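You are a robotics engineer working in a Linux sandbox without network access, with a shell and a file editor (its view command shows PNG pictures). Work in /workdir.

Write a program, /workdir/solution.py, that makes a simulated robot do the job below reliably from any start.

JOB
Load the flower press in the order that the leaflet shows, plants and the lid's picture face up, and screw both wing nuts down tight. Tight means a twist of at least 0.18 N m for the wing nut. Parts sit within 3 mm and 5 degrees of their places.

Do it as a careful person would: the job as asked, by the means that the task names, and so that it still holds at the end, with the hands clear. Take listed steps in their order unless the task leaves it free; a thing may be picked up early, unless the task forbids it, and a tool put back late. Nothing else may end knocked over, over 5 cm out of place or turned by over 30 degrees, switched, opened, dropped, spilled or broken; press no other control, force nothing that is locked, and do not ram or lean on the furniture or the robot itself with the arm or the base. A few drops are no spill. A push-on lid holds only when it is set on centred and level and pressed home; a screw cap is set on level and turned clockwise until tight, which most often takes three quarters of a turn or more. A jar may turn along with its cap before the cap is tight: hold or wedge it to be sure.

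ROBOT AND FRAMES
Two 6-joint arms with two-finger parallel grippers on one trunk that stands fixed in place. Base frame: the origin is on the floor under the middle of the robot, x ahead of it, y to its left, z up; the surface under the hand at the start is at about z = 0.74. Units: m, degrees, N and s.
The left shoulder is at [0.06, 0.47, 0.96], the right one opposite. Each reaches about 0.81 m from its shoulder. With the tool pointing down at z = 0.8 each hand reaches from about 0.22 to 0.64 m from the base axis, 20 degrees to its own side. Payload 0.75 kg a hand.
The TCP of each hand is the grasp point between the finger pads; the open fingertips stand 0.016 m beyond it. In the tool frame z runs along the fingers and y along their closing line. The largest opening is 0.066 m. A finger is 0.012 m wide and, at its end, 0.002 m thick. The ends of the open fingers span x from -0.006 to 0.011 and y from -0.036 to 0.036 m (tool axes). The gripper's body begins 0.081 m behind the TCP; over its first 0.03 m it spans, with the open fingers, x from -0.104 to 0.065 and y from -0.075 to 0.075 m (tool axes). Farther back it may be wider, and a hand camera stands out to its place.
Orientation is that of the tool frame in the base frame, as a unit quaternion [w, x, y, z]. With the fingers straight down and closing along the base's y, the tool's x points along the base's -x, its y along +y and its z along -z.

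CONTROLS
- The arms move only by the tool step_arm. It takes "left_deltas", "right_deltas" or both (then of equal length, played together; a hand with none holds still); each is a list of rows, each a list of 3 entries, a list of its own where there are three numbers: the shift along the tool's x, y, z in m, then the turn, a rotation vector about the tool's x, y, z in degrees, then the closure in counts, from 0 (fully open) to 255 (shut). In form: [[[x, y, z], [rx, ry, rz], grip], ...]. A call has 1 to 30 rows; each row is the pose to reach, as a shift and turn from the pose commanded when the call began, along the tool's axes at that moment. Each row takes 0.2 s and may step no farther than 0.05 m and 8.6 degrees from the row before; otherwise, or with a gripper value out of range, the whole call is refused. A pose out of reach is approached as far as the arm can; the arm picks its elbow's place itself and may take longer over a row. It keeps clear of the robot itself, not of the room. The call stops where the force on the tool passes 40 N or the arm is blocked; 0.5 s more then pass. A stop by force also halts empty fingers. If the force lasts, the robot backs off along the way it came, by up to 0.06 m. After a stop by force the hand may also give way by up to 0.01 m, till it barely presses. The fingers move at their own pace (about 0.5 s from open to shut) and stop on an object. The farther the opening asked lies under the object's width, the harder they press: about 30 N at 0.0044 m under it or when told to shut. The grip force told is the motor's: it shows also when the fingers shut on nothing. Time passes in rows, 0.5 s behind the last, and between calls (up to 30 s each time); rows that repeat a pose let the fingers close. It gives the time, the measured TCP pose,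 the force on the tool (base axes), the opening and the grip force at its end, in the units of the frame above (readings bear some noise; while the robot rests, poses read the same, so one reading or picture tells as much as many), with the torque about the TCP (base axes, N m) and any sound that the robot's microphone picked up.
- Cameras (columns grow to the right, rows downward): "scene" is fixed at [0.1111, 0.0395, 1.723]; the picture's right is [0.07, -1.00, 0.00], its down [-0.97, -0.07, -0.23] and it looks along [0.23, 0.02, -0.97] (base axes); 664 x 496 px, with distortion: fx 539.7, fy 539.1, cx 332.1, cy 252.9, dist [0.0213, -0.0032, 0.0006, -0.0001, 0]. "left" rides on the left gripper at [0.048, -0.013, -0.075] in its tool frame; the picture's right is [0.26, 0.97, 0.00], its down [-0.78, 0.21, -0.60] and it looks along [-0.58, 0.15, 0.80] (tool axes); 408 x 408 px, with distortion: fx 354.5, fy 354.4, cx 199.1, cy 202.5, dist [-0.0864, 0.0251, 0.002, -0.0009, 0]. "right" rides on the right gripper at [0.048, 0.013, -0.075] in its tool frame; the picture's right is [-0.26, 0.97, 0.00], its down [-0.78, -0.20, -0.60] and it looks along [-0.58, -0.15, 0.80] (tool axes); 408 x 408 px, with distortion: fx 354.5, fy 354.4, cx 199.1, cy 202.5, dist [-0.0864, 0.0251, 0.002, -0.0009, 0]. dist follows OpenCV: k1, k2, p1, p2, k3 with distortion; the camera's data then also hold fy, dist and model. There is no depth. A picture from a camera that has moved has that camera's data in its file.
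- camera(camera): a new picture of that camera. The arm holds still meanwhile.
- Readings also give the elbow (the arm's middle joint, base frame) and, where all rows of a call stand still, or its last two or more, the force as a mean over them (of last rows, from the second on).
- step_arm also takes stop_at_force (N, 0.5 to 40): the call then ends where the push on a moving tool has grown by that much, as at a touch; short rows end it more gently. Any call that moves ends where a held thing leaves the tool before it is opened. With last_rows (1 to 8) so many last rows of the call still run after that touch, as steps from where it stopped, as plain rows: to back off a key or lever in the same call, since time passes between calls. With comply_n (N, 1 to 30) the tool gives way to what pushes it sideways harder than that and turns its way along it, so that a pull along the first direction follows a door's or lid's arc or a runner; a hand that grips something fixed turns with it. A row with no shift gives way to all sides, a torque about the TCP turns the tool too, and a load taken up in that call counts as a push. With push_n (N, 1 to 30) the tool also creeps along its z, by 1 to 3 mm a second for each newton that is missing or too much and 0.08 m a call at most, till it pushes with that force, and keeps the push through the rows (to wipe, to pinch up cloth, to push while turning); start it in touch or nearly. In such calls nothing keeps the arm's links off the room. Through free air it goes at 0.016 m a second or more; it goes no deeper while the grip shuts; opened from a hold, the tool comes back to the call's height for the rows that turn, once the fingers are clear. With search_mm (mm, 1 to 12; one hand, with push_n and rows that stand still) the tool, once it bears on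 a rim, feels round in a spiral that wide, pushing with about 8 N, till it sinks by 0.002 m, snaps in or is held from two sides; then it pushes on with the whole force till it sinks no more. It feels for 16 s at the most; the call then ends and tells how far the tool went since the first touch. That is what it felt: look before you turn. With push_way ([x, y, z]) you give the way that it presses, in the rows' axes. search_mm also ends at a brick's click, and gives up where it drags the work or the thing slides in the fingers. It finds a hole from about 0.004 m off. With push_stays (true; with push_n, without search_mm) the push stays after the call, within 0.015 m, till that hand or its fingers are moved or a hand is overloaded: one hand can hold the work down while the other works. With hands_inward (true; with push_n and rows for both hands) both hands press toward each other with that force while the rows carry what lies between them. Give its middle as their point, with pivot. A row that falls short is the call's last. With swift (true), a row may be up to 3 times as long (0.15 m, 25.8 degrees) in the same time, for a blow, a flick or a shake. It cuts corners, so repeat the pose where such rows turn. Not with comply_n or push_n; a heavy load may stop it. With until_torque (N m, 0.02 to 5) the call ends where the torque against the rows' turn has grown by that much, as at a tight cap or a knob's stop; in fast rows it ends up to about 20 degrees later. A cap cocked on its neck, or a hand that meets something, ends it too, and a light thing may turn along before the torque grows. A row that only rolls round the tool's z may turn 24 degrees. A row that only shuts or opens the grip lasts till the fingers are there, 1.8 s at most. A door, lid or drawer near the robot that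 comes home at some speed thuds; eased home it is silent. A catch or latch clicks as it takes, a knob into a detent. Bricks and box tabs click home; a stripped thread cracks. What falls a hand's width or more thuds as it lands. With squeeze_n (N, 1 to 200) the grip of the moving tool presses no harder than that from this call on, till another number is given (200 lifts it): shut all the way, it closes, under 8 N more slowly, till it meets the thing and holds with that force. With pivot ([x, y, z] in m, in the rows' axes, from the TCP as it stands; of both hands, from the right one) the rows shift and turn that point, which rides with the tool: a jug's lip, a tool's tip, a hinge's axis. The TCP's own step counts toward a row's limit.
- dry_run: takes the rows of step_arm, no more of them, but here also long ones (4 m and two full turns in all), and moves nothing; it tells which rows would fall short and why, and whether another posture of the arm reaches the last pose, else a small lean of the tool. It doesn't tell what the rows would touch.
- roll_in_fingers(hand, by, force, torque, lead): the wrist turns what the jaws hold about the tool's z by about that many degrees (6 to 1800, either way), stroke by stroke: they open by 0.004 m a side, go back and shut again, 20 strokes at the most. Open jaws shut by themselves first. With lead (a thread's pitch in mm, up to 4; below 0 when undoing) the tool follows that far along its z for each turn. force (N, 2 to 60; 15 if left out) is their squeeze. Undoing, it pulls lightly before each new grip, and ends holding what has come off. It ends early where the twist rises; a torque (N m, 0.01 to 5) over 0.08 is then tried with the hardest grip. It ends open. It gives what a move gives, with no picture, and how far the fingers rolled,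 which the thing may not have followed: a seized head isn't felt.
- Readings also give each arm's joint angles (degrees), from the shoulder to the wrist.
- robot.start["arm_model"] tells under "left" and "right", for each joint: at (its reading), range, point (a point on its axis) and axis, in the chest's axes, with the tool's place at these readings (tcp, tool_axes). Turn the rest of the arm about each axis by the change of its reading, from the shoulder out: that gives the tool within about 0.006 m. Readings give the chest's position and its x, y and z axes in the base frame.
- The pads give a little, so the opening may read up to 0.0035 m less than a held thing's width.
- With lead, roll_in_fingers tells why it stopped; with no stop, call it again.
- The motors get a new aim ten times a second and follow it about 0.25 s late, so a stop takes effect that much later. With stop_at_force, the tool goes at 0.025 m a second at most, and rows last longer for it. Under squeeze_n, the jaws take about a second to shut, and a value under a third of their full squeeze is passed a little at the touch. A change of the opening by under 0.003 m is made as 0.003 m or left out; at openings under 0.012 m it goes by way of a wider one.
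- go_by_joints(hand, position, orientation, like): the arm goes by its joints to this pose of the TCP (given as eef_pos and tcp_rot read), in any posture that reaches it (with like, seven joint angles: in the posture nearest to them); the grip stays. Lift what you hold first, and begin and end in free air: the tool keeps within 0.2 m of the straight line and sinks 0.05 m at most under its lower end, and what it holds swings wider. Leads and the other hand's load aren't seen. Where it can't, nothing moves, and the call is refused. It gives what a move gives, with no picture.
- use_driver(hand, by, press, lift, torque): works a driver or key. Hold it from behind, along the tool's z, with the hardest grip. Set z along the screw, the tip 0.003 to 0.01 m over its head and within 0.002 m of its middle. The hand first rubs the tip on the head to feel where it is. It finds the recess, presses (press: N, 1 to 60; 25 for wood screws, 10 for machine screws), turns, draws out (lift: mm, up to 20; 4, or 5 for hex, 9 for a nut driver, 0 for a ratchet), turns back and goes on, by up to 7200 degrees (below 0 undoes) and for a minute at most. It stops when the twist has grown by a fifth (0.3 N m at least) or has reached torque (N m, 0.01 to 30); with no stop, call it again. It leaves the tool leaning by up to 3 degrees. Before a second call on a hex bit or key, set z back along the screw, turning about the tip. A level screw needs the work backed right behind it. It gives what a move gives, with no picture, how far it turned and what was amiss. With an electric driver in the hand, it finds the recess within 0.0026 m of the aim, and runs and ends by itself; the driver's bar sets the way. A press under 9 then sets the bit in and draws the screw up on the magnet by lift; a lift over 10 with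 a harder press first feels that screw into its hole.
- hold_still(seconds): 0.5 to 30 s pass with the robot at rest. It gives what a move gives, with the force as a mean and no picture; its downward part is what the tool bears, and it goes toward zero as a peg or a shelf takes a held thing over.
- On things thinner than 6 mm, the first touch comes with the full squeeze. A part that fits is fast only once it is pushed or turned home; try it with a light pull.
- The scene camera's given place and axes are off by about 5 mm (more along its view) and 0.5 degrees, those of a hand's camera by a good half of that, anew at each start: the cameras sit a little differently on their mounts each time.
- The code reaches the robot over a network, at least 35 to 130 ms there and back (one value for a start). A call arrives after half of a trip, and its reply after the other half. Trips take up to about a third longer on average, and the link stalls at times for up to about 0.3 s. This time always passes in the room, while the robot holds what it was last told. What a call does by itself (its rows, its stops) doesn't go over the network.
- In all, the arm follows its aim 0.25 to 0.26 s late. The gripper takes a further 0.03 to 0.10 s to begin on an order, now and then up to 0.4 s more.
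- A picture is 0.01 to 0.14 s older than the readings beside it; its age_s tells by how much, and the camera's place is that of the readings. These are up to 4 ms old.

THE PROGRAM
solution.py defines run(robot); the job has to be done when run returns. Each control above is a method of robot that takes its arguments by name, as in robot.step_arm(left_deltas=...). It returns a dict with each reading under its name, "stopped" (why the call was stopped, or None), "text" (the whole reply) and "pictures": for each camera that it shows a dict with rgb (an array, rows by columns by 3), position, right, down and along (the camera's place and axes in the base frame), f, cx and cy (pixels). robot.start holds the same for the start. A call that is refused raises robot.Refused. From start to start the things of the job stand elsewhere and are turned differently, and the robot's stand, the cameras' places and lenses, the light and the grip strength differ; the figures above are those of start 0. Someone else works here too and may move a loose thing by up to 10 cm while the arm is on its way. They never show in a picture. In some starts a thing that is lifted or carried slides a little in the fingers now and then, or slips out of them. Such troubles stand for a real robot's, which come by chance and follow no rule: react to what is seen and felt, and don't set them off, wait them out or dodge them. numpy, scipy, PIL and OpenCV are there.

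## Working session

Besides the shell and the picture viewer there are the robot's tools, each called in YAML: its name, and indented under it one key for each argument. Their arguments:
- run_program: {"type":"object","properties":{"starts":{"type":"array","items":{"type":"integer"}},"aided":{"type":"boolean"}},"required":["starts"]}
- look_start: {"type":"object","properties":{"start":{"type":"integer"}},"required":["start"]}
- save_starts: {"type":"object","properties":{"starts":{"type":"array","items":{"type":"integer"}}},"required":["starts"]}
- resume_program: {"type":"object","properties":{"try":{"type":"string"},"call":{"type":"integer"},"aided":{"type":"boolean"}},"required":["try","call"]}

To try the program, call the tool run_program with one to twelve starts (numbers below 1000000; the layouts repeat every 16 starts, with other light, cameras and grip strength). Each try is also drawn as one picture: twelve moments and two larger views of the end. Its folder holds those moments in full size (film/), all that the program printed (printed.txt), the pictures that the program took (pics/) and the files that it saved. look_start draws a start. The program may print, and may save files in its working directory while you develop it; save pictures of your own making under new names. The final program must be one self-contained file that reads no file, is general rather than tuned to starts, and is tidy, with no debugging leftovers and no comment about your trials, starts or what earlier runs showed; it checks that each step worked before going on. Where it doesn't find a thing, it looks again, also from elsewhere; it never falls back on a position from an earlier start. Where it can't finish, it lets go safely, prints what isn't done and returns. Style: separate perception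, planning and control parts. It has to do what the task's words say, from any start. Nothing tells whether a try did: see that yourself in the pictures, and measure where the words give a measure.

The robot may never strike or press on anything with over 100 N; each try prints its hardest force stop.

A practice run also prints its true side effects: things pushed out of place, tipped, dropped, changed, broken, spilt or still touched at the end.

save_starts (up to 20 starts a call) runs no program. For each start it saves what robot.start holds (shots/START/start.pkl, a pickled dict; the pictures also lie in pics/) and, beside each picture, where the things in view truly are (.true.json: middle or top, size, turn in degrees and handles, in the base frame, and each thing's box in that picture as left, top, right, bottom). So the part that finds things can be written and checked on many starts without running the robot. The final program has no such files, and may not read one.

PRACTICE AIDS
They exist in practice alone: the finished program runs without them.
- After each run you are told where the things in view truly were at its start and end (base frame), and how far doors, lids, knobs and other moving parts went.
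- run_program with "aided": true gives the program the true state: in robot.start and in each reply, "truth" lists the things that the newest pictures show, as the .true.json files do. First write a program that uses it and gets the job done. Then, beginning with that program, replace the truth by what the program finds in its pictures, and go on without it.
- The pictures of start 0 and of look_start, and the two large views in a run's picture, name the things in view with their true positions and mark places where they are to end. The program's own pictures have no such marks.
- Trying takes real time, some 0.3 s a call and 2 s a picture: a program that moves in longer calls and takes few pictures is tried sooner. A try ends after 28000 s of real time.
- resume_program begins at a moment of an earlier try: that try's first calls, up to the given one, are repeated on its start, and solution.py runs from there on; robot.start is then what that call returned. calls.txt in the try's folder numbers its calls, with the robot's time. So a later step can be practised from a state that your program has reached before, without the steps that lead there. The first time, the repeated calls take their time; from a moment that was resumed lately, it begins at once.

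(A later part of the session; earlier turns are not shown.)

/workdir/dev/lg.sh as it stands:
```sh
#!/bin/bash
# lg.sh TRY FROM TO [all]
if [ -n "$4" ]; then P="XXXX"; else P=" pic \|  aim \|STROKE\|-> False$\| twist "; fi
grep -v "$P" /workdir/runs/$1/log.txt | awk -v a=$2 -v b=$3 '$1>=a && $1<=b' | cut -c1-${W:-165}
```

```bash
cd /workdir; cat src/70_control.py src/80_skills.py
```

```text
# ======================================================================================================
# Control: moving soft arms, and taking pictures
# ======================================================================================================

class Arm:
    """Drives one arm so that its readings come to wanted values, in spite of sag and friction."""

    FRICTION = np.array([0.25, 0.7, 0.45, 0.15, 0.2, 0.25]) * DEG
    SAG = np.array([0, -0.146, -0.18, 0, 0, 0]) * DEG  # for each N m of load
    ROWS = 24

    def __init__(self, rig, side):
        self.rig, self.side, self.hand = rig, side, rig.scene.hands[side]
        self.kinematics = self.hand.kinematics
        self.closure, self.bias = 0, np.zeros(6)
        self.command = self.kinematics.forward(self.hand.q)

    def _lead(self, q, way):
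        return self.SAG * self.kinematics.load(q) + self.FRICTION * way + self.bias

    def send(self, poses, **options):
        """One call through these commanded poses."""
        steps = [inverse(self.command) @ pose for pose in poses]
        rows = [[step[:3, 3].round(6).tolist(), np.degrees(rotation_vector(step[:3, :3])).round(4).tolist(),
                 self.closure] for step in steps]
        reply = self.rig.call("step_arm", **{self.side + "_deltas": rows}, **options)
        self.command = poses[-1]
        if reply["stopped"]:
            self.command, self.bias = self.kinematics.forward(self.hand.q), np.zeros(6)
            raise Stopped("the %s arm was %s" % (self.side, reply["stopped"]))
        if "out of reach" in reply["text"]:
            self.command = self.kinematics.forward(self.hand.q + self._lead(self.hand.q, 0))
            raise Trouble("the %s arm fell short of a pose" % self.side)

    def play(self, poses, **options):
        """Go through commanded poses, with steps put in where they lie far apart, and come to rest."""
        rows, before = [], self.command
        for pose in poses:
            step = twist_to(pose, before)
            count = int(max(np.linalg.norm(step[:3]) / 0.045, np.linalg.norm(step[3:]) / (8 * DEG))) + 1
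            rows += [nudged(before, step * i / count) for i in range(1, count + 1)]
            before = pose
        rows.append(before)
        for first in range(0, len(rows), self.ROWS):
            self.send(rows[first:first + self.ROWS], **options)

    def follow(self, path, learn=True, **options):
        """Go through postures, and learn from where the arm comes to rest.

        A joint that has to turn is led by its friction; one that has not is left slack, so that it sticks.
        """
        poses, before, way = [], self.hand.q, np.zeros(6)
        for q in path:
            way = np.clip(way + (q - before) / (0.02 * DEG), -1, 1)
            poses.append(self.kinematics.forward(q + self._lead(q, way)))
            before = q
        self.play(poses, **options)
        if learn:
            short = np.clip(before - self.hand.q, -3 * DEG, 3 * DEG)
            self.bias += np.where(np.abs(short) > self.FRICTION, 0.8, 0.45) * short

    def sweep(self, stops):
        """Go to postures in turn, with all joints turning evenly."""
        path, start = [], self.hand.q
        for end in stops:
            length = np.linalg.norm(self.kinematics.forward(end)[:3, 3] - self.kinematics.forward(start)[:3, 3])
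            path += list(between(start, end, eased(2 + max(length / 0.025, np.linalg.norm(end - start) / (5 * DEG)))))
            start = end
        self.follow(path)

    def travel(self, goal):
        """Go to a posture by a free way."""
        self.sweep(Room(self.rig.scene, self.side).route(goal))

    def postures(self, tools):
        path = [self.hand.posture(tool, margin=-1.0) for tool in tools]
        if any(q is None for q in path):
            raise Trouble("the %s arm cannot reach" % self.side)
        return path

    def go_to(self, tool):
        """Take the tool to a true pose by a free way."""
        self.travel(self.postures([tool])[0])

    def move(self, tool, pace=0.008):
        """Take the tool straight to a true pose, by about pace metres a row."""
        start = self.hand.pose()
        step = twist_to(tool, start)
        count = 1 + max(np.linalg.norm(step[:3]) / pace, np.linalg.norm(step[3:]) / (4 * DEG))
        self.follow(self.postures([nudged(start, step * share) for share in eased(count)]))

    def settle(self, tool, within=1.2 * MM):
        """Go slowly to a true pose nearby, and again while friction leaves the tool short of it."""
        for _ in range(4):
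            self.move(tool, 0.003)
            error = twist_to(tool, self.hand.pose())
            if np.linalg.norm(error[:3]) < within and np.linalg.norm(error[3:]) < 2 * DEG:
                return

    def rise(self, height=0.05):
        """Take the tool up, and toward the shoulder as far as its reach asks for that."""
        tool = self.hand.pose()
        inward = unit((self.kinematics.shoulder - tool[:3, 3]) * [1, 1, 0])
        goals = [frame(origin=height * (UP + share * inward)) @ tool for share in (0, 0.1, 0.3, 0.6)]
        self.move(next((goal for goal in goals if self.hand.posture(goal, margin=-0.5) is not None), goals[-1]))

    def swing(self, angle, end, rate, push=0.0, **options):
        """Turn the tool clockwise about the upright through the fingertips, while they go to an end point.

        With a push, the tool is told to stand that much lower than it can.
        """
        start, end = raised(self.hand.pose(), -push), end - push * UP
        pivot, count = apply(start, FINGERTIP), int(abs(angle) / rate) + 1
        self.follow(self.postures([frame(origin=pivot + (end - pivot) * share) @ turn(z=-angle * share)
                                   @ frame(origin=-pivot) @ start for share in np.arange(1, count + 1) / count]),
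                    learn=False, **options)

    def roll(self, angle):
        """Turn the command clockwise about the upright through the fingertips, and come to rest."""
        pivot = apply(self.command, FINGERTIP)
        axis = self.as_commanded(np.r_[0, 0, 0, -UP])[3:]
        self.send([frame(origin=pivot) @ turn(*axis * angle) @ frame(origin=-pivot) @ self.command] * 3)

    def twist(self):
        """The torque with which the work resists a clockwise turn, the wrist's friction included."""
        return self.rig.reply[self.side + "_ft_torque"][2]

    def as_commanded(self, twist):
        """The change of the command that truly moves the tool by this twist."""
        q = self.hand.q
        true = self.kinematics.jacobian(self.hand.true_joints(q))
        return self.kinematics.jacobian(q) @ np.linalg.solve(true, twist)

    def slide(self, offset, pace=0.004, **options):
        """Shift the command without turning it, which disturbs the arm least."""
        step = np.r_[self.as_commanded(np.r_[offset, 0, 0, 0])[:3], 0, 0, 0]
        self.play([nudged(self.command, step * share) for share in eased(1 + np.linalg.norm(offset) / pace)], **options)

    def way_down(self, tool=None):
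        """The step for each unit of height on the line along which the tool is lowered, and the directions out from
        the shoulder and across. The line slants, so that every big joint has to turn and none of them sticks."""
        outward = unit(((self.command if tool is None else tool)[:3, 3] - self.kinematics.shoulder) * [1, 1, 0])
        return UP - 0.3 * outward, outward, np.cross(UP, outward)

    def off_aim(self, misses):
        """How badly some points miss their places, as a share of what friction lets be expected."""
        line, outward, across = self.way_down()
        level = misses - np.outer(misses[:, 2], line)
        return max(np.hypot(level @ outward / 0.75, level @ across / 0.5).max(), np.abs(misses[:, 2]).max() / 1.7) / MM

    def home_in(self, tool, points):
        """Come down the slanted line onto a true pose, until some points of the tool frame stand at their places.

        Friction leaves the joints the same way behind after the same approach, so each approach corrects the last.
        """
        line, _, across = self.way_down()
        approach = [0.020 * line + aside * across for aside in (0.007, 0.007, 0.002)]
        approach += [height * line for height in np.linspace(0.020, 0, 6)]
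        for attempt in range(8):
            error = twist_to(tool, self.hand.pose())
            misses = apply(tool, points) - apply(self.hand.pose(), points)
            if attempt and self.off_aim(misses) < 0.7 + 0.1 * attempt:
                return
            askew = self.off_aim(misses - misses.mean(0)) > 0.65 or np.linalg.norm(error[3:]) > 1.5 * DEG
            change = self.as_commanded(error) if askew else self.as_commanded(np.r_[misses.mean(0), 0, 0, 0])
            change *= np.repeat([1, askew], 3) * (1.0 if np.abs(misses).max() > 1.5 * MM else 0.6)
            start, goal = raised(self.command, 0.012), nudged(self.command, change)
            if askew:
                self.play([start, raised(goal, 0.016)])
            self.play([raised(goal, 0.016) if askew else start] + [frame(origin=offset) @ goal for offset in approach])

    def set_gap(self, gap, squeeze=200):
        """Open or shut the fingers; with a gap of 0 they hold what they meet with this force."""
        self.closure = int(np.clip(round((OPEN_GAP - gap) / (0.2615 * MM)), 0, 255))
        self.send([self.command] * 3, squeeze_n=squeeze)


def eased(count):
    """Shares of a way, for about that many rows that start and end gently."""
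    shares = np.arange(1, int(count) + 1) / int(count)
    return shares * shares * (3 - 2 * shares)


class Rig:
    """The robot: passes calls on and keeps the scene's hands in step with the readings."""

    def __init__(self, robot):
        self.robot, self.scene, self.reply = robot, Scene(robot.start), robot.start
        self.arms = {side: Arm(self, side) for side in SIDES}

    def call(self, name, **arguments):
        try:
            self.reply = getattr(self.robot, name)(**arguments)
        except self.robot.Refused as refusal:
            raise Trouble("%s was refused: %s" % (name, refusal))
        for side, hand in self.scene.hands.items():
            hand.moved_to(hand.kinematics.read(self.reply, side), self.reply[side + "_finger_gap"])
        return self.reply

    def view(self, name):
        return View(self.robot.camera(camera=name)["pictures"][name], self.scene.cameras[name])

    def look(self, name, **options):
        return self.scene.register(self.view(name), **options)


# ======================================================================================================
# Control II: skills, each of which looks whether it has worked
# ======================================================================================================

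SQUEEZE = {"card": 7, "pansy": 4, "fern": 4, "lid": 30, "nut": 15, "hardest": 200}  # N
NUDGE = spread((1.5, 1.5, 0.05), (0.05, 0.05, 0.8))  # how far a lying thing may move unseen
SLIP = spread(1.2, 2)  # and a held one
STILL = np.zeros(6)
HOVER = 0.0035  # how high over the bolts' tips a thing is aimed
TRIALS = np.array([(0, 0), (0, 0), (0, -0.7), (0, 0.7), (-0.7, 0), (0.7, 0)]) * MM  # and how far off them


class Worker:
    """Looks around, and takes things up and puts them down."""

    def __init__(self, robot):
        self.rig = Rig(robot)
        self.scene, self.arms = self.rig.scene, self.rig.arms
        self.origins = {}  # for each hand that holds something, the tool's pose at which it may let go

    def watch(self, cameras, doubts):
        self.scene.follow([self.rig.view(name) for name in cameras], doubts)

    def park(self, side):
        goal = parking_posture(self.scene, side)
        if np.abs(goal - self.arms[side].hand.q).max() > 4 * DEG:
            self.arms[side].travel(goal)

    def face(self, side, points, distances, elevations, liking=None):
        """Bring a hand's camera to a place from which it sees some points. Tells whether there is such a place."""
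        goal = viewpoint(Room(self.scene, side), points, distances, elevations, liking)
        if goal is not None:
            self.arms[side].travel(goal)
        return goal is not None

    def find_kit(self):
        """Look for the kit from the scene camera, and else from the hands."""
        for camera in ("scene",) + SIDES:
            if camera in SIDES:
                self.face(camera, ring(0.3, 12, BOARD_Z) + [*WORK_MIDDLE, 0], (0.45, 0.5, 0.55), (55, 65, 75))
            view = self.rig.view(camera)
            if self.scene.find_kit(view):
                self.scene.find_resting_plates(self.scene.sight(view))
            if camera in SIDES:
                self.park(camera)
            if self.scene.board:
                return
        raise Trouble("the flower press is not to be seen")

    def survey(self, scatter=0.0):
        """Find everything afresh, from several places; scatter shifts these places at random."""
        scene, sights = self.scene, []

        def look(camera):
            view = self.rig.view(camera)
            if scene.register(view) or not scene.vague(view.camera):
                sights.append(scene.sight(view))

        for side in SIDES:
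            self.park(side)
        if not scene.board:
            self.find_kit()
        look("scene")
        for side in SIDES:
            for points, distances, elevations in survey_views(scene, side, scatter):
                if self.face(side, points, distances, elevations):
                    look(side)
            self.park(side)
        if not scene.find_press(sights):
            raise Trouble("the press is not to be seen")
        if len(scene.stack) < len(LEAFLET_ORDER):
            scene.find_plates(sights)
        scene.find_nuts(sights)

    def examine(self, nut):
        """Look at a nut closely, from two sides."""
        spot = apply(nut.pose(), NUT.middle)
        side = min(SIDES, key=lambda side: self.scene.hands[side].distance(spot))
        self.park(OTHER[side])
        sights = []

        def apart(camera):
            return sum(-0.5 * abs(np.arccos(camera[:3, 2] @ sight.to_camera[2, :3] * 0.999) - 0.8) for sight in sights)

        for elevations in ((35, 45), (45, 60, 75)):
            if (self.face(side, spot + ring(0.02, 8), (0.17, 0.21, 0.26), elevations, apart)
                    or self.face(side, spot + ring(0.02, 8), (0.3, 0.36), (35, 50, 65), apart)):
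                view = self.rig.view(side)
                self.scene.register(view, without=[nut])
                sights.append(self.scene.sight(view))
        self.scene.examine_nut(nut, sights)
        self.rig.look(side)

    def review_press(self, side):
        """Stand back and find the press again, which may have turned or slid."""
        scene = self.scene
        self.face(side, apply(scene.base.pose(), BASE.rim), (0.26, 0.32, 0.38), (45, 60))
        views = [self.rig.view(camera) for camera in (side, "scene")]
        for view in views:
            scene.register(view, without=scene.press())
        if not scene.find_press([scene.sight(view) for view in views]):
            raise Trouble("the press is not where it was")

    def reach_for(self, thing, grip):
        """Bring the open fingers around a thing, looking at it on the way down."""
        arm, moving = self.arms[grip.side], self.scene.base if thing.holder else thing
        self.park(OTHER[grip.side])
        arm.go_to(raised(thing.pose() @ grip.tool, 0.045))
        arm.set_gap(min(grip.width + LEEWAY, OPEN_GAP))
        self.watch([grip.side, "scene"], {moving: NUDGE})
        arm.move(raised(thing.pose() @ grip.tool, 0.020))
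        self.watch([grip.side], {moving: 0.3 * NUDGE})
        arm.move(raised(thing.pose() @ grip.tool, 0.005), 0.004)
        arm.settle(thing.pose() @ grip.tool)
        self.rig.look(grip.side)

    def clasp(self, grip, squeeze):
        self.origins[grip.side] = self.arms[grip.side].hand.pose()
        self.arms[grip.side].set_gap(0, squeeze)
        self.check_hold(grip)

    def check_hold(self, grip):
        if abs(self.arms[grip.side].hand.gap - grip.width) > 0.004:
            raise Trouble("the %s hand does not hold what it should" % grip.side)

    def let_go(self, grip):
        self.arms[grip.side].set_gap(min(grip.width + 0.016, OPEN_GAP))
        self.origins.pop(grip.side, None)

    def take(self, thing, grip):
        """Lift a loose thing, and see how it sits in the fingers."""
        arm = self.arms[grip.side]
        self.reach_for(thing, grip)
        self.clasp(grip, SQUEEZE[thing.kind])
        thing.put(thing.pose(), spread(2, 6) if thing.kind == "nut" else spread(1.5, 2), arm.hand)
        self.rig.look(grip.side)
        arm.rise(0.045)
        self.check_hold(grip)
        self.watch([grip.side], {thing: SLIP})

    def set_down(self, thing, grip):
        """Lower a held thing until it touches the floor at its goal, and leave it there."""
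        arm = self.arms[grip.side]
        arm.go_to(raised(grip.goal @ inverse(thing.local()), 0.04))
        self.check_hold(grip)
        self.watch([grip.side], {thing: SLIP})
        tool = raised(grip.goal @ inverse(thing.local()), MM)
        arm.move(raised(tool, 0.008))
        arm.settle(tool, 2 * MM)
        self.let_go(grip)
        thing.put(grip.goal, spread(3, 10) if thing.kind == "nut" else spread((2, 2, 0.3), (0.3, 0.2, 1.5)))
        arm.rise()
        arm.set_gap(OPEN_GAP)

    def hold_over_bolts(self, thing, grip, place, bores):
        """Bring the bores of a held thing to just above the bolts, on the line down, while the other hand watches.

        The place is the thing's pose in the base's frame when it is level with the bolts' tips.
        """
        scene, arm, cameras = self.scene, self.arms[grip.side], [grip.side, OTHER[grip.side]]

        def tool(height):
            level = scene.base.pose() @ place @ inverse(thing.local())
            line, outward, _ = arm.way_down(level)
            return frame(origin=height * line - 0.3 * MM * outward) @ level

        if np.linalg.norm((tool(0) - arm.hand.pose())[:3, 3]) > 0.035:
            arm.go_to(tool(0.024))
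            if not self.face(cameras[1], *watching_view(thing, scene.base.pose() @ place)):
                raise Trouble("the bolts cannot be watched")
        self.check_hold(grip)
        self.watch(cameras, {scene.base: NUDGE, thing: SLIP})
        arm.move(tool(HOVER + 0.003), 0.005)
        for attempt in range(6):
            arm.home_in(tool(HOVER), apply(thing.local(), bores))
            self.watch(cameras, {thing: 0.25 * SLIP})
            misses = apply(thing.pose(), bores) - apply(tool(HOVER) @ thing.local(), bores)
            if arm.off_aim(misses) < 1.15 + 0.15 * attempt:
                return
        raise Trouble("the %s does not come to rest over the bolts" % thing.kind)

    def thread(self, thing, grip, place, bores, depth, gone_on):
        """Lower the bores of a held thing by a depth over the bolts' tips, and try again until their offsets from
        the tips tell that it has gone on. Gives these offsets."""
        scene, arm = self.scene, self.arms[grip.side]

        def offsets():
            return apply(inverse(scene.base.pose()) @ thing.pose(), bores) - apply(place, bores)

        for x, y in TRIALS:
            self.hold_over_bolts(thing, grip, shift(x, y) @ place, bores)
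            arm.slide(-(depth + offsets()[:, 2].mean()) * arm.way_down()[0], 0.003)
            self.watch([grip.side, OTHER[grip.side]], {thing: SLIP, scene.base: 0.4 * NUDGE})
            if gone_on(offsets()):
                return offsets()
            arm.play([frame(origin=0.008 * arm.way_down()[0]) @ raised(arm.command, rise) for rise in (0, 0.012)])
        raise Trouble("the %s does not go onto the bolts" % thing.kind)

    def recover(self):
        """Put back whatever is in the hands, open them and take them up."""
        for side, arm in self.arms.items():
            origin = self.origins.pop(side, None)
            steps = [arm.rise, lambda: arm.go_to(raised(origin, 0.04)), lambda: arm.move(raised(origin, 0.002), 0.004)]
            away = origin is not None and np.linalg.norm((origin - arm.hand.pose())[:3, 3]) > 0.008
            opened = arm.hand.gap + 0.016 if arm.hand.gap > 0.003 else 0.0
            steps = steps * bool(away and opened) + [lambda: arm.set_gap(opened), arm.rise, lambda: arm.set_gap(OPEN_GAP)]
            for step in steps:
                try:
                    step()
                except Trouble as trouble:
                    print("While letting go:", trouble)
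            self.scene.pieces = [thing for thing in self.scene.pieces if thing.holder is not arm.hand]
```

```bash
cd /workdir; cat src/90_job.py; cat dev/dbg.py
```

```text
# ======================================================================================================
# The job
# ======================================================================================================

PITCH = 0.001
SNUG = 0.1  # the growth of the twist, in N m, at which a nut has come down
TIGHT = 0.29  # the twist beyond that of free running to which a nut is tightened; the job asks for 0.18
LAST_ROLL = -90 * DEG  # the wrist's roll at the end of a stroke
AWKWARD = 4.5  # the cost of a grip from which on a hand-over by way of a lay-by is considered
PATIENCE = 6  # so many mishaps in a row are borne


class Job(Worker):
    """Loads the press and closes it, one checked step at a time."""

    def __init__(self, robot):
        super().__init__(robot)
        self.turning, self.examined = None, set()
        self.running_twist = {side: [0.06] for side in SIDES}

    def left_to_do(self):
        """What is not done yet, in the leaflet's order."""
        scene = self.scene
        steps = ["put on the %s" % kind for kind in LEAFLET_ORDER[len(scene.stack):]]
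        steps += ["tighten the %s wing nut" % SIDES[bolt] for bolt in (0, 1) if not self.is_tight(bolt)]
        return steps + ["put the press back in its place"] * bool(scene.board and not self.press_at(np.eye(4)))

    def is_tight(self, bolt):
        return bool(self.scene.tight) and self.scene.nut_on(bolt) in self.scene.tight

    def press_at(self, place):
        off = inverse(self.scene.kit() @ place) @ self.scene.base.pose()
        return np.linalg.norm(off[:2, 3]) < 1.6 * MM and abs(heading(off)) < 1.5 * DEG

    def work(self):
        """Go on until all is done. After a mishap: let go, look around afresh, and carry on from there."""
        mishaps = []
        while mishaps[-PATIENCE:] != [self.left_to_do()] * PATIENCE:
            try:
                self.examined.clear()
                self.survey(scatter=0.04 * bool(mishaps))
                for _ in range(40):
                    if not self.left_to_do():
                        return
                    self.step()
                raise Trouble("the work does not get on")
            except Trouble as trouble:
                print("Trying again, as", trouble)
                mishaps.append(self.left_to_do())
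                self.recover()

    def step(self):
        if len(self.scene.stack) < len(LEAFLET_ORDER):
            self.step_plates()
        elif len(self.scene.tight) < 2:
            self.step_nuts()
        else:
            self.slide_press(np.eye(4))

    # ---------------------------------------------------------------------------------------------- plates

    def step_plates(self):
        """Load the next plate, or clear the way for it, or move it to where it is easier to load from."""
        scene, kind = self.scene, LEAFLET_ORDER[len(self.scene.stack)]
        on_press = intruders(scene, BASE, scene.top().pose())
        if on_press and on_press[-1].kind == kind and scene.seat(on_press[-1]):
            return None
        plates = [plate for plate in on_press or scene.loose(kind) if plate.kind == kind]
        free = [plate for plate in plates if not intruders(scene, plate.shape, plate.pose())]
        grips = {plate: plan_load(scene, plate) for plate in free}
        costs = {plate: grip.cost if grip else UNLOADABLE for plate, grip in grips.items()}
        plate = min(free, key=costs.get, default=None)
        if plate and costs[plate] > AWKWARD and self.put_aside(plate, costs[plate]):
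            return self.survey()
        if plate and grips[plate]:
            return self.load(grips[plate], plate)
        in_the_way = [thing for plate in plates for thing in intruders(scene, plate.shape, plate.pose(), 0.015)]
        askew = [plate for plate in scene.loose(*PLATES) if not on_rest(scene, plate)]
        for thing in on_press + in_the_way + sorted(askew, key=lambda plate: -plate.pose()[2, 3]):
            if self.put_aside(thing):
                return self.survey()
        raise Trouble("the %s is %s" % (kind, "out of reach" if plates else "not to be seen"))

    def put_aside(self, thing, limit=np.inf):
        """Move a thing to a free place. Tells whether there is a way to do so that costs less than a limit."""
        if thing.kind == "nut":
            self.examine(thing)
            return self.move_nut(thing, SIDES[0])
        grip = None if intruders(self.scene, thing.shape, thing.pose()) else plan_put_aside(self.scene, thing)
        if not grip or grip.cost >= limit:
            return False
        self.take(thing, grip)
        self.set_down(thing, grip)
        return True

    def load(self, grip, plate):
        """Thread a plate onto the bolts and leave it on the stack."""
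        scene, arm, cameras = self.scene, self.arms[grip.side], [OTHER[grip.side], grip.side]
        seat, fall = inverse(scene.base.pose()) @ grip.goal, BOLT_Z - BASE_Z - scene.stack_height()
        self.take(plate, grip)
        offsets = self.thread(plate, grip, raised(seat, fall), HOLES, 0.004,
                              lambda at: at[:, 2].max() < -1.2 * MM and np.abs(at[:, :2]).max() < 2.2 * MM)
        room_for_fingers = max(-apply(grip.tool, FINGERTIP)[2] - plate.shape.thickness + 0.003, 0.002)
        arm.slide(min(room_for_fingers - fall - offsets[:, 2].mean(), 0) * UP, 0.003)
        self.let_go(grip)
        plate.put(scene.base.pose() @ seat, SEATED, scene.base)
        arm.rise()
        self.watch(cameras, {plate: STILL, scene.base: NUDGE})
        if not scene.seat(plate):
            raise Trouble("the %s does not lie flat on the stack" % plate.kind)

    # ------------------------------------------------------------------------------------------------ nuts

    def step_nuts(self):
        """Stand the loose nuts up for their bolts; then put the next one on and screw it down."""
        scene = self.scene
        self.turning = self.turning or plan_turning(scene)
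        for nut in scene.loose("nut"):
            if nut not in self.examined:
                self.examined.add(nut)
                return self.examine(nut)
        bare = [bolt for bolt in (0, 1) if not scene.nut_on(bolt)]
        if len(scene.loose("nut")) < len(bare):
            raise Trouble("a wing nut is not to be seen")
        nuts = dict(zip(bare, match_nuts(scene, [self.turning[bolt][0] for bolt in bare])))
        for bolt, nut in nuts.items():
            if not plan_nut_pick(scene, nut, self.turning[bolt][0]):
                if not self.move_nut(nut, self.turning[bolt][0]):
                    raise Trouble("a wing nut is out of reach")
                return None
        bolt = next(bolt for bolt in sorted((0, 1), key=lambda bolt: bolt in bare) if not self.is_tight(bolt))
        side, place = self.turning[bolt]
        if bolt_reach(scene, bolt, side, scene.base.pose()) > TURNING_REACH + 0.005:
            return self.slide_press(place)
        if bolt in bare:
            self.start_nut(nuts[bolt], bolt, side)
        return self.screw_down(bolt, side)

    def move_nut(self, nut, turner):
        """One pick and place toward having a nut upright for the hand that is to turn it. Tells if there is one."""
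        grip = plan_nut_move(self.scene, nut, turner)
        if grip:
            self.take(nut, grip)
            room = Room(self.scene, grip.side, other_arm=False)
            goals = upright_goals(room, turner, 28) if slant(grip.goal) < 45 * DEG else [(0, grip.goal)]
            grip = next(set_downs(room, [Grip(grip.side, inverse(nut.local()), None, grip.width)], goals), None)
            if not grip:
                raise Trouble("a wing nut has turned in the fingers")
            self.set_down(nut, grip)
            self.examined.discard(nut)
        return bool(grip)

    def start_nut(self, nut, bolt, side):
        """Put a nut on its bolt, and turn it under a light push until the thread has taken."""
        scene, arm, grip = self.scene, self.arms[side], plan_nut_pick(self.scene, nut, side)
        self.take(nut, grip)
        self.thread(nut, grip, plan_nut_start(scene, nut, bolt, side), np.zeros((1, 3)), 0.0025,
                    lambda at: np.linalg.norm(at[0, :2]) < 1.3 * MM)
        self.park(OTHER[side])
        arm.swing(arm.hand.q[5] - LAST_ROLL, apply(arm.hand.pose(), FINGERTIP) - PITCH / 2 * UP, 4 * DEG, push=0.004)
        self.check_hold(grip)
        pose = nut.pose()
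        self.let_go(grip)
        scene.mount(nut, bolt, pose)

    def grip_wings(self, nut, side):
        """Bring the open fingers around the wings of a nut on its bolt, with the wrist wound back."""
        arm = self.arms[side]
        grip = plan_wound_grip(self.scene, nut, side)
        if np.linalg.norm(apply(arm.hand.pose(), FINGERTIP) - nut.pose()[:3, 3]) > 0.015:
            self.reach_for(nut, grip)
        else:
            self.watch([side], {self.scene.base: 1.5 * NUDGE, nut: STILL})
            goal = nut.pose() @ grip.tool
            arm.swing(arm.hand.q[5] - arm.postures([goal])[0][5], apply(goal, FINGERTIP), 7 * DEG)
        self.watch([side], {self.scene.base: 0.3 * NUDGE, nut: STILL})
        error = twist_to(nut.pose() @ grip.tool, arm.hand.pose())
        if np.linalg.norm(error[:3]) > 1.5 * MM or abs(error[5]) > 3 * DEG:
            arm.settle(nut.pose() @ grip.tool)
        return grip

    def screw_down(self, bolt, side):
        """Turn a nut down stroke by stroke until it is tight."""
        scene, arm, nut = self.scene, self.arms[side], self.scene.nut_on(bolt)
        for _ in range(24):
            grip = self.grip_wings(nut, side)
            self.clasp(grip, SQUEEZE["nut"])
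            in_hand = inverse(arm.hand.pose()) @ nut.pose()
            tight = self.stroke(side) and self.tighten(grip)
            self.check_hold(grip)
            pose = arm.hand.pose() @ in_hand
            self.let_go(grip)
            pose[2, 3] = nut.pose()[2, 3] - PITCH / 2
            scene.mount(nut, bolt, pose)
            if tight:
                arm.rise()
                arm.set_gap(OPEN_GAP)
                self.review_press(side)
                scene.mount(nut, bolt, pose)
                self.watch([side], {nut: spread((0, 0, 1), (0, 0, 3))})
                if nut.local()[2, 3] > scene.stack_height() + 2 * MM:
                    raise Trouble("the nut binds before it is down")
                return scene.tight.append(nut)
        raise Trouble("the nut does not get tight")

    def stroke(self, side):
        """Turn the held nut as far as the wrist goes. Tells whether it has begun to resist."""
        arm = self.arms[side]
        try:
            arm.swing(arm.hand.q[5] - LAST_ROLL, apply(arm.hand.pose(), FINGERTIP) - PITCH / 2 * UP, 4 * DEG,
                      until_torque=SNUG)
        except Stopped:
            return True
        self.running_twist[side].append(arm.twist())
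        return arm.twist() > np.median(self.running_twist[side]) + SNUG

    def tighten(self, grip):
        """Turn the held nut on in small steps, with the hardest grip. Tells whether the twist was reached."""
        arm = self.arms[grip.side]
        arm.set_gap(0, SQUEEZE["hardest"])
        free, gap, twists = np.median(self.running_twist[grip.side]), arm.hand.gap, [0.0]
        while arm.hand.q[5] > -160 * DEG and arm.hand.gap > gap - 0.5 * MM and len(twists) < 40:
            arm.roll(4 * DEG)
            twists.append(arm.twist() - free)
            if np.mean(twists[-2:]) > TIGHT:
                return True
        return False

    def slide_press(self, place):
        """Take the press by its lid and slide it toward a place in the kit's frame, straightening it first."""
        scene, lid = self.scene, self.scene.stack[-1]
        grip = plan_slide(scene, scene.kit() @ place)
        if not grip:
            raise Trouble("the press is out of reach")
        arm = self.arms[grip.side]
        self.reach_for(lid, grip)
        self.clasp(grip, SQUEEZE["lid"])
        self.origins.pop(grip.side)
        x, y = apply(inverse(scene.kit()), scene.base.pose()[:3, 3])[:2]
        straight, end = scene.kit() @ shift(x, np.clip(y, -LANE, LANE)), grip.goal @ inverse(lid.local())
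        tool = inverse(scene.base.pose()) @ arm.hand.pose()
        for pose in (straight, end):
            arm.move(raised(pose @ tool, MM), 0.005)
            scene.move_press(arm.hand.pose() @ inverse(tool), 3)
        arm.settle(end @ tool, 0.8 * MM)
        scene.move_press(arm.hand.pose() @ inverse(tool), 2)
        self.let_go(grip)
        arm.rise()
        self.review_press(grip.side)


def run(robot):
    job = Job(robot)
    job.work()
    for side in SIDES:
        try:
            job.park(side)
        except Trouble as trouble:
            print("While clearing the hands:", trouble)
    left = job.left_to_do()
    print("Not done: %s." % "; ".join(left) if left else "The press is loaded and both wing nuts are tight.")


# ---------------- debugging aids
import pickle, time, traceback
np.set_printoptions(precision=1, suppress=True, linewidth=200)
KIND={'corrugated card':'card','pansy blotter':'pansy','fern blotter':'fern','flower press lid':'lid','wing nut':'nut','flower press base':'base'}
def md(t): return t/spread(1,1)
DBG=dict(prof=True,n=0,truth=None,calls=0,save=True,depth=0,t=0)
def log(*a):
    with open('log.txt','a') as f: print('%4d %4.0f'%(DBG['calls'],DBG['t']),' '*DBG['depth'],*a,file=f)
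_print=print
def print(*a,**k):
    _print(*a,**k)
    if not k: log('PRINT',*a)
def draw(view,fit=None,sc=2):
    im=cv2.resize((255*(view.image[:,:,::-1]/255)**.75).astype(np.uint8),None,fx=sc,fy=sc,interpolation=cv2.INTER_CUBIC)
    for e in (fit.edges if fit else []):
        if not len(e.points): continue
        u=view.project(apply(e.thing.pose(),e.points))
        for q,o in zip(u,fit.agreeing[e.thing]): cv2.circle(im,tuple(np.round(((q+.5)*sc-.5)*16).astype(int)),14,(255,255,0) if o else (255,0,255),-1,cv2.LINE_AA,4)
    return im
def _view(self,name):
    r=self.robot.camera(camera=name);DBG['calls']+=1;t=r.get('truth');DBG['truth']=(t['things'] if isinstance(t,dict) else t) or []
    if DBG.get('rec') is not None: DBG['rec'].append(dict(cam=name,pic=r['pictures'][name],q={s:h.q for s,h in self.scene.hands.items()},gap={s:h.gap for s,h in self.scene.hands.items()},truth=DBG['truth']))
    v=View(r['pictures'][name],self.scene.cameras[name]);v.name=name;DBG['n']+=1;v.n=DBG['calls'];v.truth=DBG['truth'];return v
Rig.view=_view
_call=Rig.call
def call(self,name,**a):
    DBG['calls']+=1;r=_call(self,name,**a);DBG['t']=r['time_s'];return r
Rig.call=call
def vs_truth(sc,things,T):
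    out=[];b=[t for t in T if t['name']=='flower press board']
    off=np.r_[np.array(b[0]['centre'][:2])-sc.board.pose()[:2,3],0] if b else DBG.get('off',np.zeros(3));DBG['off']=off
    for p in things:
        c=apply(p.pose(),NUT.middle if p.kind=='nut' else (0,0,.011) if p.kind=='base' else (0,0,-p.shape.thickness/2))+off
        C=[t for t in T if KIND.get(t['name'])==p.kind]
        if not C: continue
        t=min(C,key=lambda t:np.linalg.norm(t['centre']-c))
        out.append('%s%s y%.0f t%.0f/%d'%(p.kind,((c-t['centre'])/MM).round().astype(int),wrapped(heading(p.pose())-t['yaw']*DEG,np.pi)/DEG,slant(p.pose())/DEG,t['tilt']))
    return ' '.join(out)
_reg=Scene.register
def reg(self,view,*a,**k):
    f=_reg(self,view,*a,**k)
    log('pic',view.name,'FAILED' if f is None else '%.2f %d | '%f.share()+' '.join('%s %d/%d'%(t.kind,*c) for t,c in f.support.items() if c[1]>14 and t.kind not in('rest','board')))
    if DBG['save']: cv2.imwrite('v%04d_%s.jpg'%(view.n,view.name),draw(view,f,1.5),[cv2.IMWRITE_JPEG_QUALITY,85])
    return f
Scene.register=reg
_follow=Scene.follow
def follow(self,views,doubts):
    try: _follow(self,views,doubts)
    finally:
        if views[0].truth: log('  vs',vs_truth(self,doubts,[t for v in views for t in v.truth]))
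Scene.follow=follow
class _P(pickle.Pickler):
    def persistent_id(self,o):
        for k,v in _SH.items():
            if o is v: return k
        if isinstance(o,type) and globals().get(o.__name__) is o and o.__module__==Scene.__module__: return o.__name__
_SH=dict(NUT=NUT,BASE=BASE,BOARD=BOARD,REST=REST,**{'PLATES["%s"]'%k:v for k,v in PLATES.items()})
class _U(pickle.Unpickler):
    def persistent_load(self,k): return eval(k,globals())
def dump(job,name):
    with open(name+'.pkl','wb') as f: _P(f).dump((job.scene,{s:(a.command,a.bias,a.closure) for s,a in job.arms.items()},{k:v for k,v in job.__dict__.items() if k not in('rig','scene','arms')},DBG['calls']))
def short(a):
    if isinstance(a,Thing): return '%s@%s'%(a.kind,(a.pose()[:3,3]/MM).round().astype(int))+(' t%.0f'%(slant(a.pose())/DEG))
    if isinstance(a,Grip): return 'grip(%s w%.0f lean%.0f x%.0f c%.1f)'%(a.side,a.width/MM,slant(a.tool@DOWN)/DEG,apply(a.tool,FINGERTIP)[0]/MM,a.cost)+('->%s t%.0f lean%.0f'%((a.goal[:3,3]/MM).round().astype(int),slant(a.goal)/DEG,slant(a.goal@a.tool@DOWN)/DEG) if a.goal is not None else '')
    if isinstance(a,np.ndarray): return str(a[:3,3]/MM) if a.shape==(4,4) else ''
    return str(a) if isinstance(a,(str,int,float,bool,np.bool_)) else ''
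def traced(cls,*names):
    for name in names:
        def wrap(fn,name):
            def f(self,*a,**k):
                log(name.upper(),*[short(x) for x in a]);DBG['depth']+=2
                try: r=fn(self,*a,**k)
                except Trouble as e:
                    log('!!',str(e)[:200]);raise
                finally: DBG['depth']-=2
                if name in('survey','examine'):
                    log('=>',*[short(p) for p in [self.scene.base]+self.scene.pieces if p not in self.scene.stack and (name=='survey' or p is a[0])])
                    if DBG['truth']: log('  vs',vs_truth(self.scene,[p for p in self.scene.pieces if p not in self.scene.stack and (name=='survey' or p is a[0])],DBG.get('scene_truth',[])if name=='survey' else DBG['truth']))
                if name in('_search','seat','stroke','tighten','find_press'): log('->',r)
                return r
            return f
        setattr(cls,name,wrap(getattr(cls,name),name))
traced(Worker,'survey','examine','take','set_down','hold_over_bolts','recover')
traced(Job,'load','move_nut','start_nut','screw_down','stroke','tighten','slide_press','put_aside')
traced(Scene,'_search','seat','find_press')
_survey=Worker.survey
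def survey(self,*a,**k):
    name='survey%04d'%DBG['calls'];dump(self,name);DBG['rec']=[]
    try: _survey(self,*a,**k)
    finally: pickle.dump(DBG['rec'],open(name+'_views.pkl','wb'));DBG['rec']=None
Worker.survey=survey
_f2=Scene._fit_to
def _ft(self,sights,things):
    r=_f2(self,sights,things)
    if len(things)==1 and things[0] not in self.pieces: log('pic cand',short(things[0]),'share %.2f'%r)
    return r
Scene._fit_to=_ft
_v2=Rig.view
def _view2(self,name):
    v=_v2(self,name)
    if name=='scene': DBG['scene_truth']=v.truth
    return v
Rig.view=_view2
_thread=Worker.thread
def thread(self,thing,grip,place,bores,depth,gone_on):
    def g(at):
        r=gone_on(at);log('AT',at.ravel()/MM,r);return r
    return _thread(self,thing,grip,place,bores,depth,g)
Worker.thread=thread
_off=Arm.off_aim
def off_aim(self,m):
    r=_off(self,m);import sys
    if sys._getframe(1).f_code.co_name=='hold_over_bolts' or abs(m.mean(0)).max()>1e-9:
        l,o,a=self.way_down();log('miss' if sys._getframe(1).f_code.co_name=='hold_over_bolts' else '  aim',np.c_[(m-np.outer(m[:,2],l))@o,(m-np.outer(m[:,2],l))@a,m[:,2]].ravel()/MM,'%.2f'%r)
    return r
Arm.off_aim=off_aim
_twist=Arm.twist
def twist(self):
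    t=_twist(self)
    if DBG.get('tw')!=DBG['calls']: DBG['tw']=DBG['calls'];log('twist %.2f roll %.0f gap %.1f'%(t,self.hand.q[5]/DEG,self.hand.gap/MM),self.rig.reply[self.side+'_ft_force'])
    return t
Arm.twist=twist
_step=Job.step
def step(self):
    dump(self,'s%04d'%DBG['calls']);t0=time.time();_step(self)
Job.step=step
_send=Arm.send
def send(self,poses,**o):
    try: _send(self,poses,**o)
    finally:
        r=self.rig.reply;extra=' '.join(l for l in r['text'].split('\n') if not (l.startswith('stops so far') and not r['stopped']) and not l.startswith(('left_','right_','time_s','chest','left joints allow','right joints allow')))[:300]
        with open('moves.txt','a') as f: f.write('%d %s n%d q %s cmd-q %s F %s gap %.1f %s\n'%(DBG['calls'],self.side[0],len(poses),self.hand.q/DEG,(self.kinematics.posture(poses[-1])-self.hand.q)/DEG,r[self.side+'_ft_force'],self.hand.gap*1000,extra))
        if extra.strip(): log('TEXT',extra[:200])
Arm.send=send
_run=run
def run(robot):
    import cProfile;t0=time.time();pr=cProfile.Profile() if DBG.get('prof') else None
    if pr: pr.enable()
    try: _run(robot)
    except Exception: print(traceback.format_exc()[-900:])
    if pr: pr.disable();pr.dump_stats('prof.out')
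    print('calls',DBG['calls'],'robot s %.0f'%DBG['t'],'real s %.0f'%(time.time()-t0),'cpu %.0f'%time.process_time())
def resume_from(path):
    def init(self,robot):
        self.rig=rig=Rig.__new__(Rig);rig.robot=robot;rig.scene,A,rest,DBG['calls']=_U(open(path,'rb')).load();rig.reply=robot.start;rig.arms={s:Arm(rig,s) for s in SIDES}
        for s,a in rig.arms.items(): a.command,a.bias,a.closure=A[s]
        self.scene,self.arms=rig.scene,rig.arms;self.__dict__.update(rest);keep=set(self.examined);survey=Job.survey
        def once(self,*a,**k): Job.survey=survey;self.examined|=keep
        Job.survey=once
    Job.__init__=init
```

```bash
cd /workdir; dev/lg.sh 040_start18 0 5000 | grep -v "miss \| vs " | cut -c1-190 | awk 'NR>0' | head -150
```

```text
   0    0  SURVEY
  23   68    FIND_PRESS 
  23   68    -> True
  23   68  => base@[498  49 758] t0 lid@[583 -65 767] t0 card@[410 164 759] t0 card@[322 163 759] t0 card@[582 165 759] t0 fern@[411 -66 757] t0 pansy@[323 -67 757] 
  23   68  LOAD grip(left w56 lean16 x-15 c1.8)->[498  49 762] t0 lean16 card@[410 164 759] t0
  23   68    TAKE card@[410 164 759] t0 grip(left w56 lean16 x-15 c1.8)->[498  49 762] t0 lean16
  40  116    HOLD_OVER_BOLTS card@[415 164 804] t0 grip(left w56 lean16 x-15 c1.8)->[498  49 762] t0 lean16 [ 0.  0. 38.] 
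  58  152    AT [ 0.1 -0.  -5.   0.1  0.7 -4. ] True
  63  160    SEAT card@[500  47 762] t0
  63  160    -> True
  63  160  LOAD grip(left w56 lean16 x-15 c1.9)->[500  48 764] t0 lean16 pansy@[323 -67 757] t0
  63  160    TAKE pansy@[323 -67 757] t0 grip(left w56 lean16 x-15 c1.9)->[500  48 764] t0 lean16
  81  190    HOLD_OVER_BOLTS pansy@[324 -67 800] t0 grip(left w56 lean16 x-15 c1.9)->[500  48 764] t0 lean16 [ 0.  0. 36.] 
  95  218    AT [ 0.7  0.4 -5.   0.7  0.2 -4.8] True
 100  224    SEAT pansy@[501  46 764] t0
 100  224    -> True
 100  224  LOAD grip(left w56 lean16 x-15 c2.1)->[500  47 768] t0 lean16 card@[322 164 759] t0
 100  224    TAKE card@[322 164 759] t0 grip(left w56 lean16 x-15 c2.1)->[500  47 768] t0 lean16
 115  252    HOLD_OVER_BOLTS card@[321 164 804] t0 grip(left w56 lean16 x-15 c2.1)->[500  47 768] t0 lean16 [-0. -0. 38.] 
 134  291    AT [ 0.1  0.  -4.7  0.1  0.1 -3.8] True
 139  298    SEAT card@[502  45 768] t0
 139  298    -> True
 139  298  LOAD grip(left w56 lean24 x-15 c2.3)->[501  46 770] t0 lean24 fern@[411 -66 757] t0
 139  298    TAKE fern@[411 -66 757] t0 grip(left w56 lean24 x-15 c2.3)->[501  46 770] t0 lean24
 154  323    HOLD_OVER_BOLTS fern@[409 -64 797] t1 grip(left w56 lean24 x-15 c2.3)->[501  46 770] t0 lean24 [ 0.  0. 36.] 
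 175  365    AT [ 1.1  1.  -3.5  1.1  0.9 -4.2] True
 180  372    SEAT fern@[502  45 770] t0
 180  372    -> True
 180  372  LOAD grip(left w56 lean16 x-15 c2.3)->[503  45 774] t0 lean16 card@[581 166 759] t0
 180  372    TAKE card@[581 166 759] t0 grip(left w56 lean16 x-15 c2.3)->[503  45 774] t0 lean16
 198  401    HOLD_OVER_BOLTS card@[580 167 800] t0 grip(left w56 lean16 x-15 c2.3)->[503  45 774] t0 lean16 [ 0.  0. 38.] 
 212  429    AT [ 0.6  0.6 -4.2  0.6  1.1 -4.5] True
 217  436    SEAT card@[506  43 774] t0
 217  436    -> True
 217  436  PUT_ASIDE lid@[583 -65 767] t0 5.7592542829458875
 217  436    TAKE lid@[583 -65 767] t0 grip(right w56 lean48 x15 c4.6)->[323 -67 767] t0 lean48
 234  474    SET_DOWN lid@[580 -66 805] t1 grip(right w56 lean48 x15 c4.6)->[323 -67 767] t0 lean48
 237  482      _SEARCH lid@[324 -70 807] t2 [324.3 -69.8 805.3] 
 237  482      !! the lid is not where it was
 237  482    !! the lid is not where it was
 237  482  PRINT Trying again, as the lid is not where it was
 237  482  RECOVER
 246  503  SURVEY
 268  566    FIND_PRESS 
 268  566    -> True
 268  566  => base@[505  44 758] t0 lid@[584 -65 767] t0 nut@[402 307 749] t97 nut@[ 479 -198  747] t86
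 268  566  PUT_ASIDE lid@[584 -65 767] t0 5.6464484862757995
 268  566    TAKE lid@[584 -65 767] t0 grip(right w56 lean48 x15 c4.6)->[323 -67 767] t0 lean48
 285  607      _SEARCH lid@[583 -66 807] t3 [583.  -66.1 805.3] 
 285  607      !! the lid is not where it was
 285  607    !! the lid is not where it was
 285  607  PRINT Trying again, as the lid is not where it was
 285  607  RECOVER
 294  625  SURVEY
 316  688    FIND_PRESS 
 316  688    -> True
 316  688  => base@[505  44 758] t0 lid@[586 -63 767] t0 nut@[402 307 747] t89 nut@[ 478 -197  747] t84
 316  688  PUT_ASIDE lid@[586 -63 767] t0 5.7524884367984255
 316  688    TAKE lid@[586 -63 767] t0 grip(right w56 lean48 x15 c4.7)->[323 -67 767] t0 lean48
 333  731      _SEARCH lid@[585 -66 805] t2 [584.8 -65.2 804.8] 
 333  731      !! the lid is not where it was
 333  731    !! the lid is not where it was
 333  731  PRINT Trying again, as the lid is not where it was
 333  731  RECOVER
 342  748  SURVEY
 364  807    FIND_PRESS 
 364  807    -> True
 364  807  => base@[505  44 758] t0 lid@[588 -63 767] t0 nut@[402 306 747] t89 nut@[ 478 -198  746] t84
 364  807  PUT_ASIDE lid@[588 -63 767] t0 6.389366998138055
 364  807    TAKE lid@[588 -63 767] t0 grip(right w56 lean48 x30 c5.1)->[323 -67 767] t0 lean48
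 380  850    SET_DOWN lid@[586 -64 805] t2 grip(right w56 lean48 x30 c5.1)->[323 -67 767] t0 lean48
 383  858      _SEARCH lid@[326 -72 805] t1 [326.4 -71.2 806.4] 
 383  858      !! the lid is not where it was
 383  858    !! the lid is not where it was
 383  858  PRINT Trying again, as the lid is not where it was
 383  858  RECOVER
 393  880  SURVEY
 415  944    FIND_PRESS 
 415  944    -> True
 415  944  => base@[505  44 758] t0 lid@[588 -60 767] t0 nut@[402 307 747] t90 nut@[ 478 -198  747] t90
 415  944  PUT_ASIDE lid@[588 -60 767] t0 5.763262177596302
 415  944    TAKE lid@[588 -60 767] t0 grip(right w56 lean48 x15 c4.7)->[323 -67 767] t0 lean48
 429  980      _SEARCH lid@[586 -62 799] t1 [585.5 -61.1 800.3] 
 429  980      !! the lid is not where it was
 429  980    !! the lid is not where it was
 429  980  PRINT Trying again, as the lid is not where it was
 429  980  RECOVER
 438  997  SURVEY
 460 1059    FIND_PRESS 
 460 1059    -> True
 460 1059  => base@[505  44 758] t0 lid@[589 -59 767] t0 nut@[402 307 749] t97 nut@[ 479 -198  747] t88
 460 1059  PUT_ASIDE lid@[589 -59 767] t0 6.412506867090713
 460 1059    TAKE lid@[589 -59 767] t0 grip(right w56 lean48 x30 c5.1)->[323 -67 767] t0 lean48
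 474 1097    SET_DOWN lid@[586 -59 805] t2 grip(right w56 lean48 x30 c5.1)->[323 -67 767] t0 lean48
 484 1116  SURVEY
 505 1179    FIND_PRESS 
 505 1179    -> True
 505 1179  => base@[505  44 758] t0 lid@[324 -66 767] t0 nut@[403 307 746] t89 nut@[ 479 -196  748] t87
 505 1179  LOAD grip(left w56 lean24 x0 c2.2)->[505  44 786] t0 lean24 lid@[324 -66 767] t0
 505 1179    TAKE lid@[324 -66 767] t0 grip(left w56 lean24 x0 c2.2)->[505  44 786] t0 lean24
 521 1210    HOLD_OVER_BOLTS lid@[323 -66 807] t1 grip(left w56 lean24 x0 c2.2)->[505  44 786] t0 lean24 [-0.  0. 46.] 
 535 1236    AT [ 0.2  0.3 -4.   0.2  0.6 -4. ] True
 540 1242    SEAT lid@[507  41 786] t0
 540 1242    -> True
 540 1242  EXAMINE nut@[403 307 746] t97
 548 1266  => nut@[402 309 750] t100
 548 1266  EXAMINE nut@[ 478 -198  748] t96
 556 1288  => nut@[ 478 -198  748] t98
 556 1288  MOVE_NUT nut@[402 309 750] t101 left
 556 1288    TAKE nut@[402 309 750] t101 grip(left w40 lean65 x-0 c5.5)->[409 251 748] t14 lean51
 575 1320    SET_DOWN nut@[407 312 787] t94 grip(left w40 lean59 x-1 c2.6)->[409 250 747] t7 lean52
 583 1341  EXAMINE nut@[409 250 747] t7
 589 1355  => nut@[407 250 746] t0
 589 1355  MOVE_NUT nut@[ 478 -198  748] t97 right
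 589 1355    TAKE nut@[ 478 -198  748] t97 grip(right w40 lean97 x0 c1.6)->[ 420 -146  754] t90 lean7
 606 1390    !! a wing nut has turned in the fingers
 606 1390  PRINT Trying again, as a wing nut has turned in the fingers
 606 1390  RECOVER
 615 1407  SURVEY
 637 1464    FIND_PRESS 
 637 1464    -> True
 637 1464  => base@[507  43 758] t0 nut@[407 251 746] t5 nut@[ 477 -198  747] t92
 637 1464  EXAMINE nut@[407 251 746] t5
 643 1490  => nut@[407 250 746] t0
 643 1490  EXAMINE nut@[ 479 -198  747] t89
 651 1513  => nut@[ 476 -198  748] t97
 651 1513  MOVE_NUT nut@[ 476 -198  748] t97 right
 651 1513    TAKE nut@[ 476 -198  748] t97 grip(right w40 lean97 x0 c1.3)->[ 420 -146  754] t90 lean7
 666 1539    !! a wing nut has turned in the fingers
 666 1539  PRINT Trying again, as a wing nut has turned in the fingers
 666 1539  RECOVER
 675 1555  SURVEY
 697 1615    FIND_PRESS 
 697 1615    -> True
 697 1615  => base@[506  43 758] t0 nut@[408 250 746] t2 nut@[ 473 -198  747] t87
 697 1615  EXAMINE nut@[408 250 746] t2
 703 1638  => nut@[407 250 746] t0
 703 1638  EXAMINE nut@[ 473 -198  747] t91
 710 1659  => nut@[ 473 -198  749] t97
 710 1659  MOVE_NUT nut@[ 473 -198  749] t97 right
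 710 1659    TAKE nut@[ 473 -198  749] t97 grip(right w40 lean97 x0 c1.2)->[ 420 -146  754] t90 lean7
 723 1683    SET_DOWN nut@[ 475 -198  792] t92 grip(right w40 lean94 x-1 c0.0)->[ 420 -146  754] t90 lean5
 730 1696  EXAMINE nut@[ 420 -146  754] t90
 735 1706  => nut@[ 419 -145  756] t97
 735 1706  MOVE_NUT nut@[ 419 -145  756] t97 right
 735 1706    TAKE nut@[ 419 -145  756] t97 grip(right w40 lean79 x-1 c8.3)->[ 325 -155  749] t21 lean58
 753 1740    SET_DOWN nut@[ 419 -146  797] t93 grip(right w40 lean76 x-0 c5.6)->[ 321 -149  749] t21 lean55
 756 1761      TEXT stopped in row 24 (right hand): the held thing left the tool; the commanded pose is now the measured one
 756 1761      !! the right arm was stopped in row 24 (right hand): the held thing left the tool; the commanded pose is now the measured one
 756 1761    !! the right arm was stopped in row 24 (right hand): the held thing left the tool; the commanded pose is now the measured one
```

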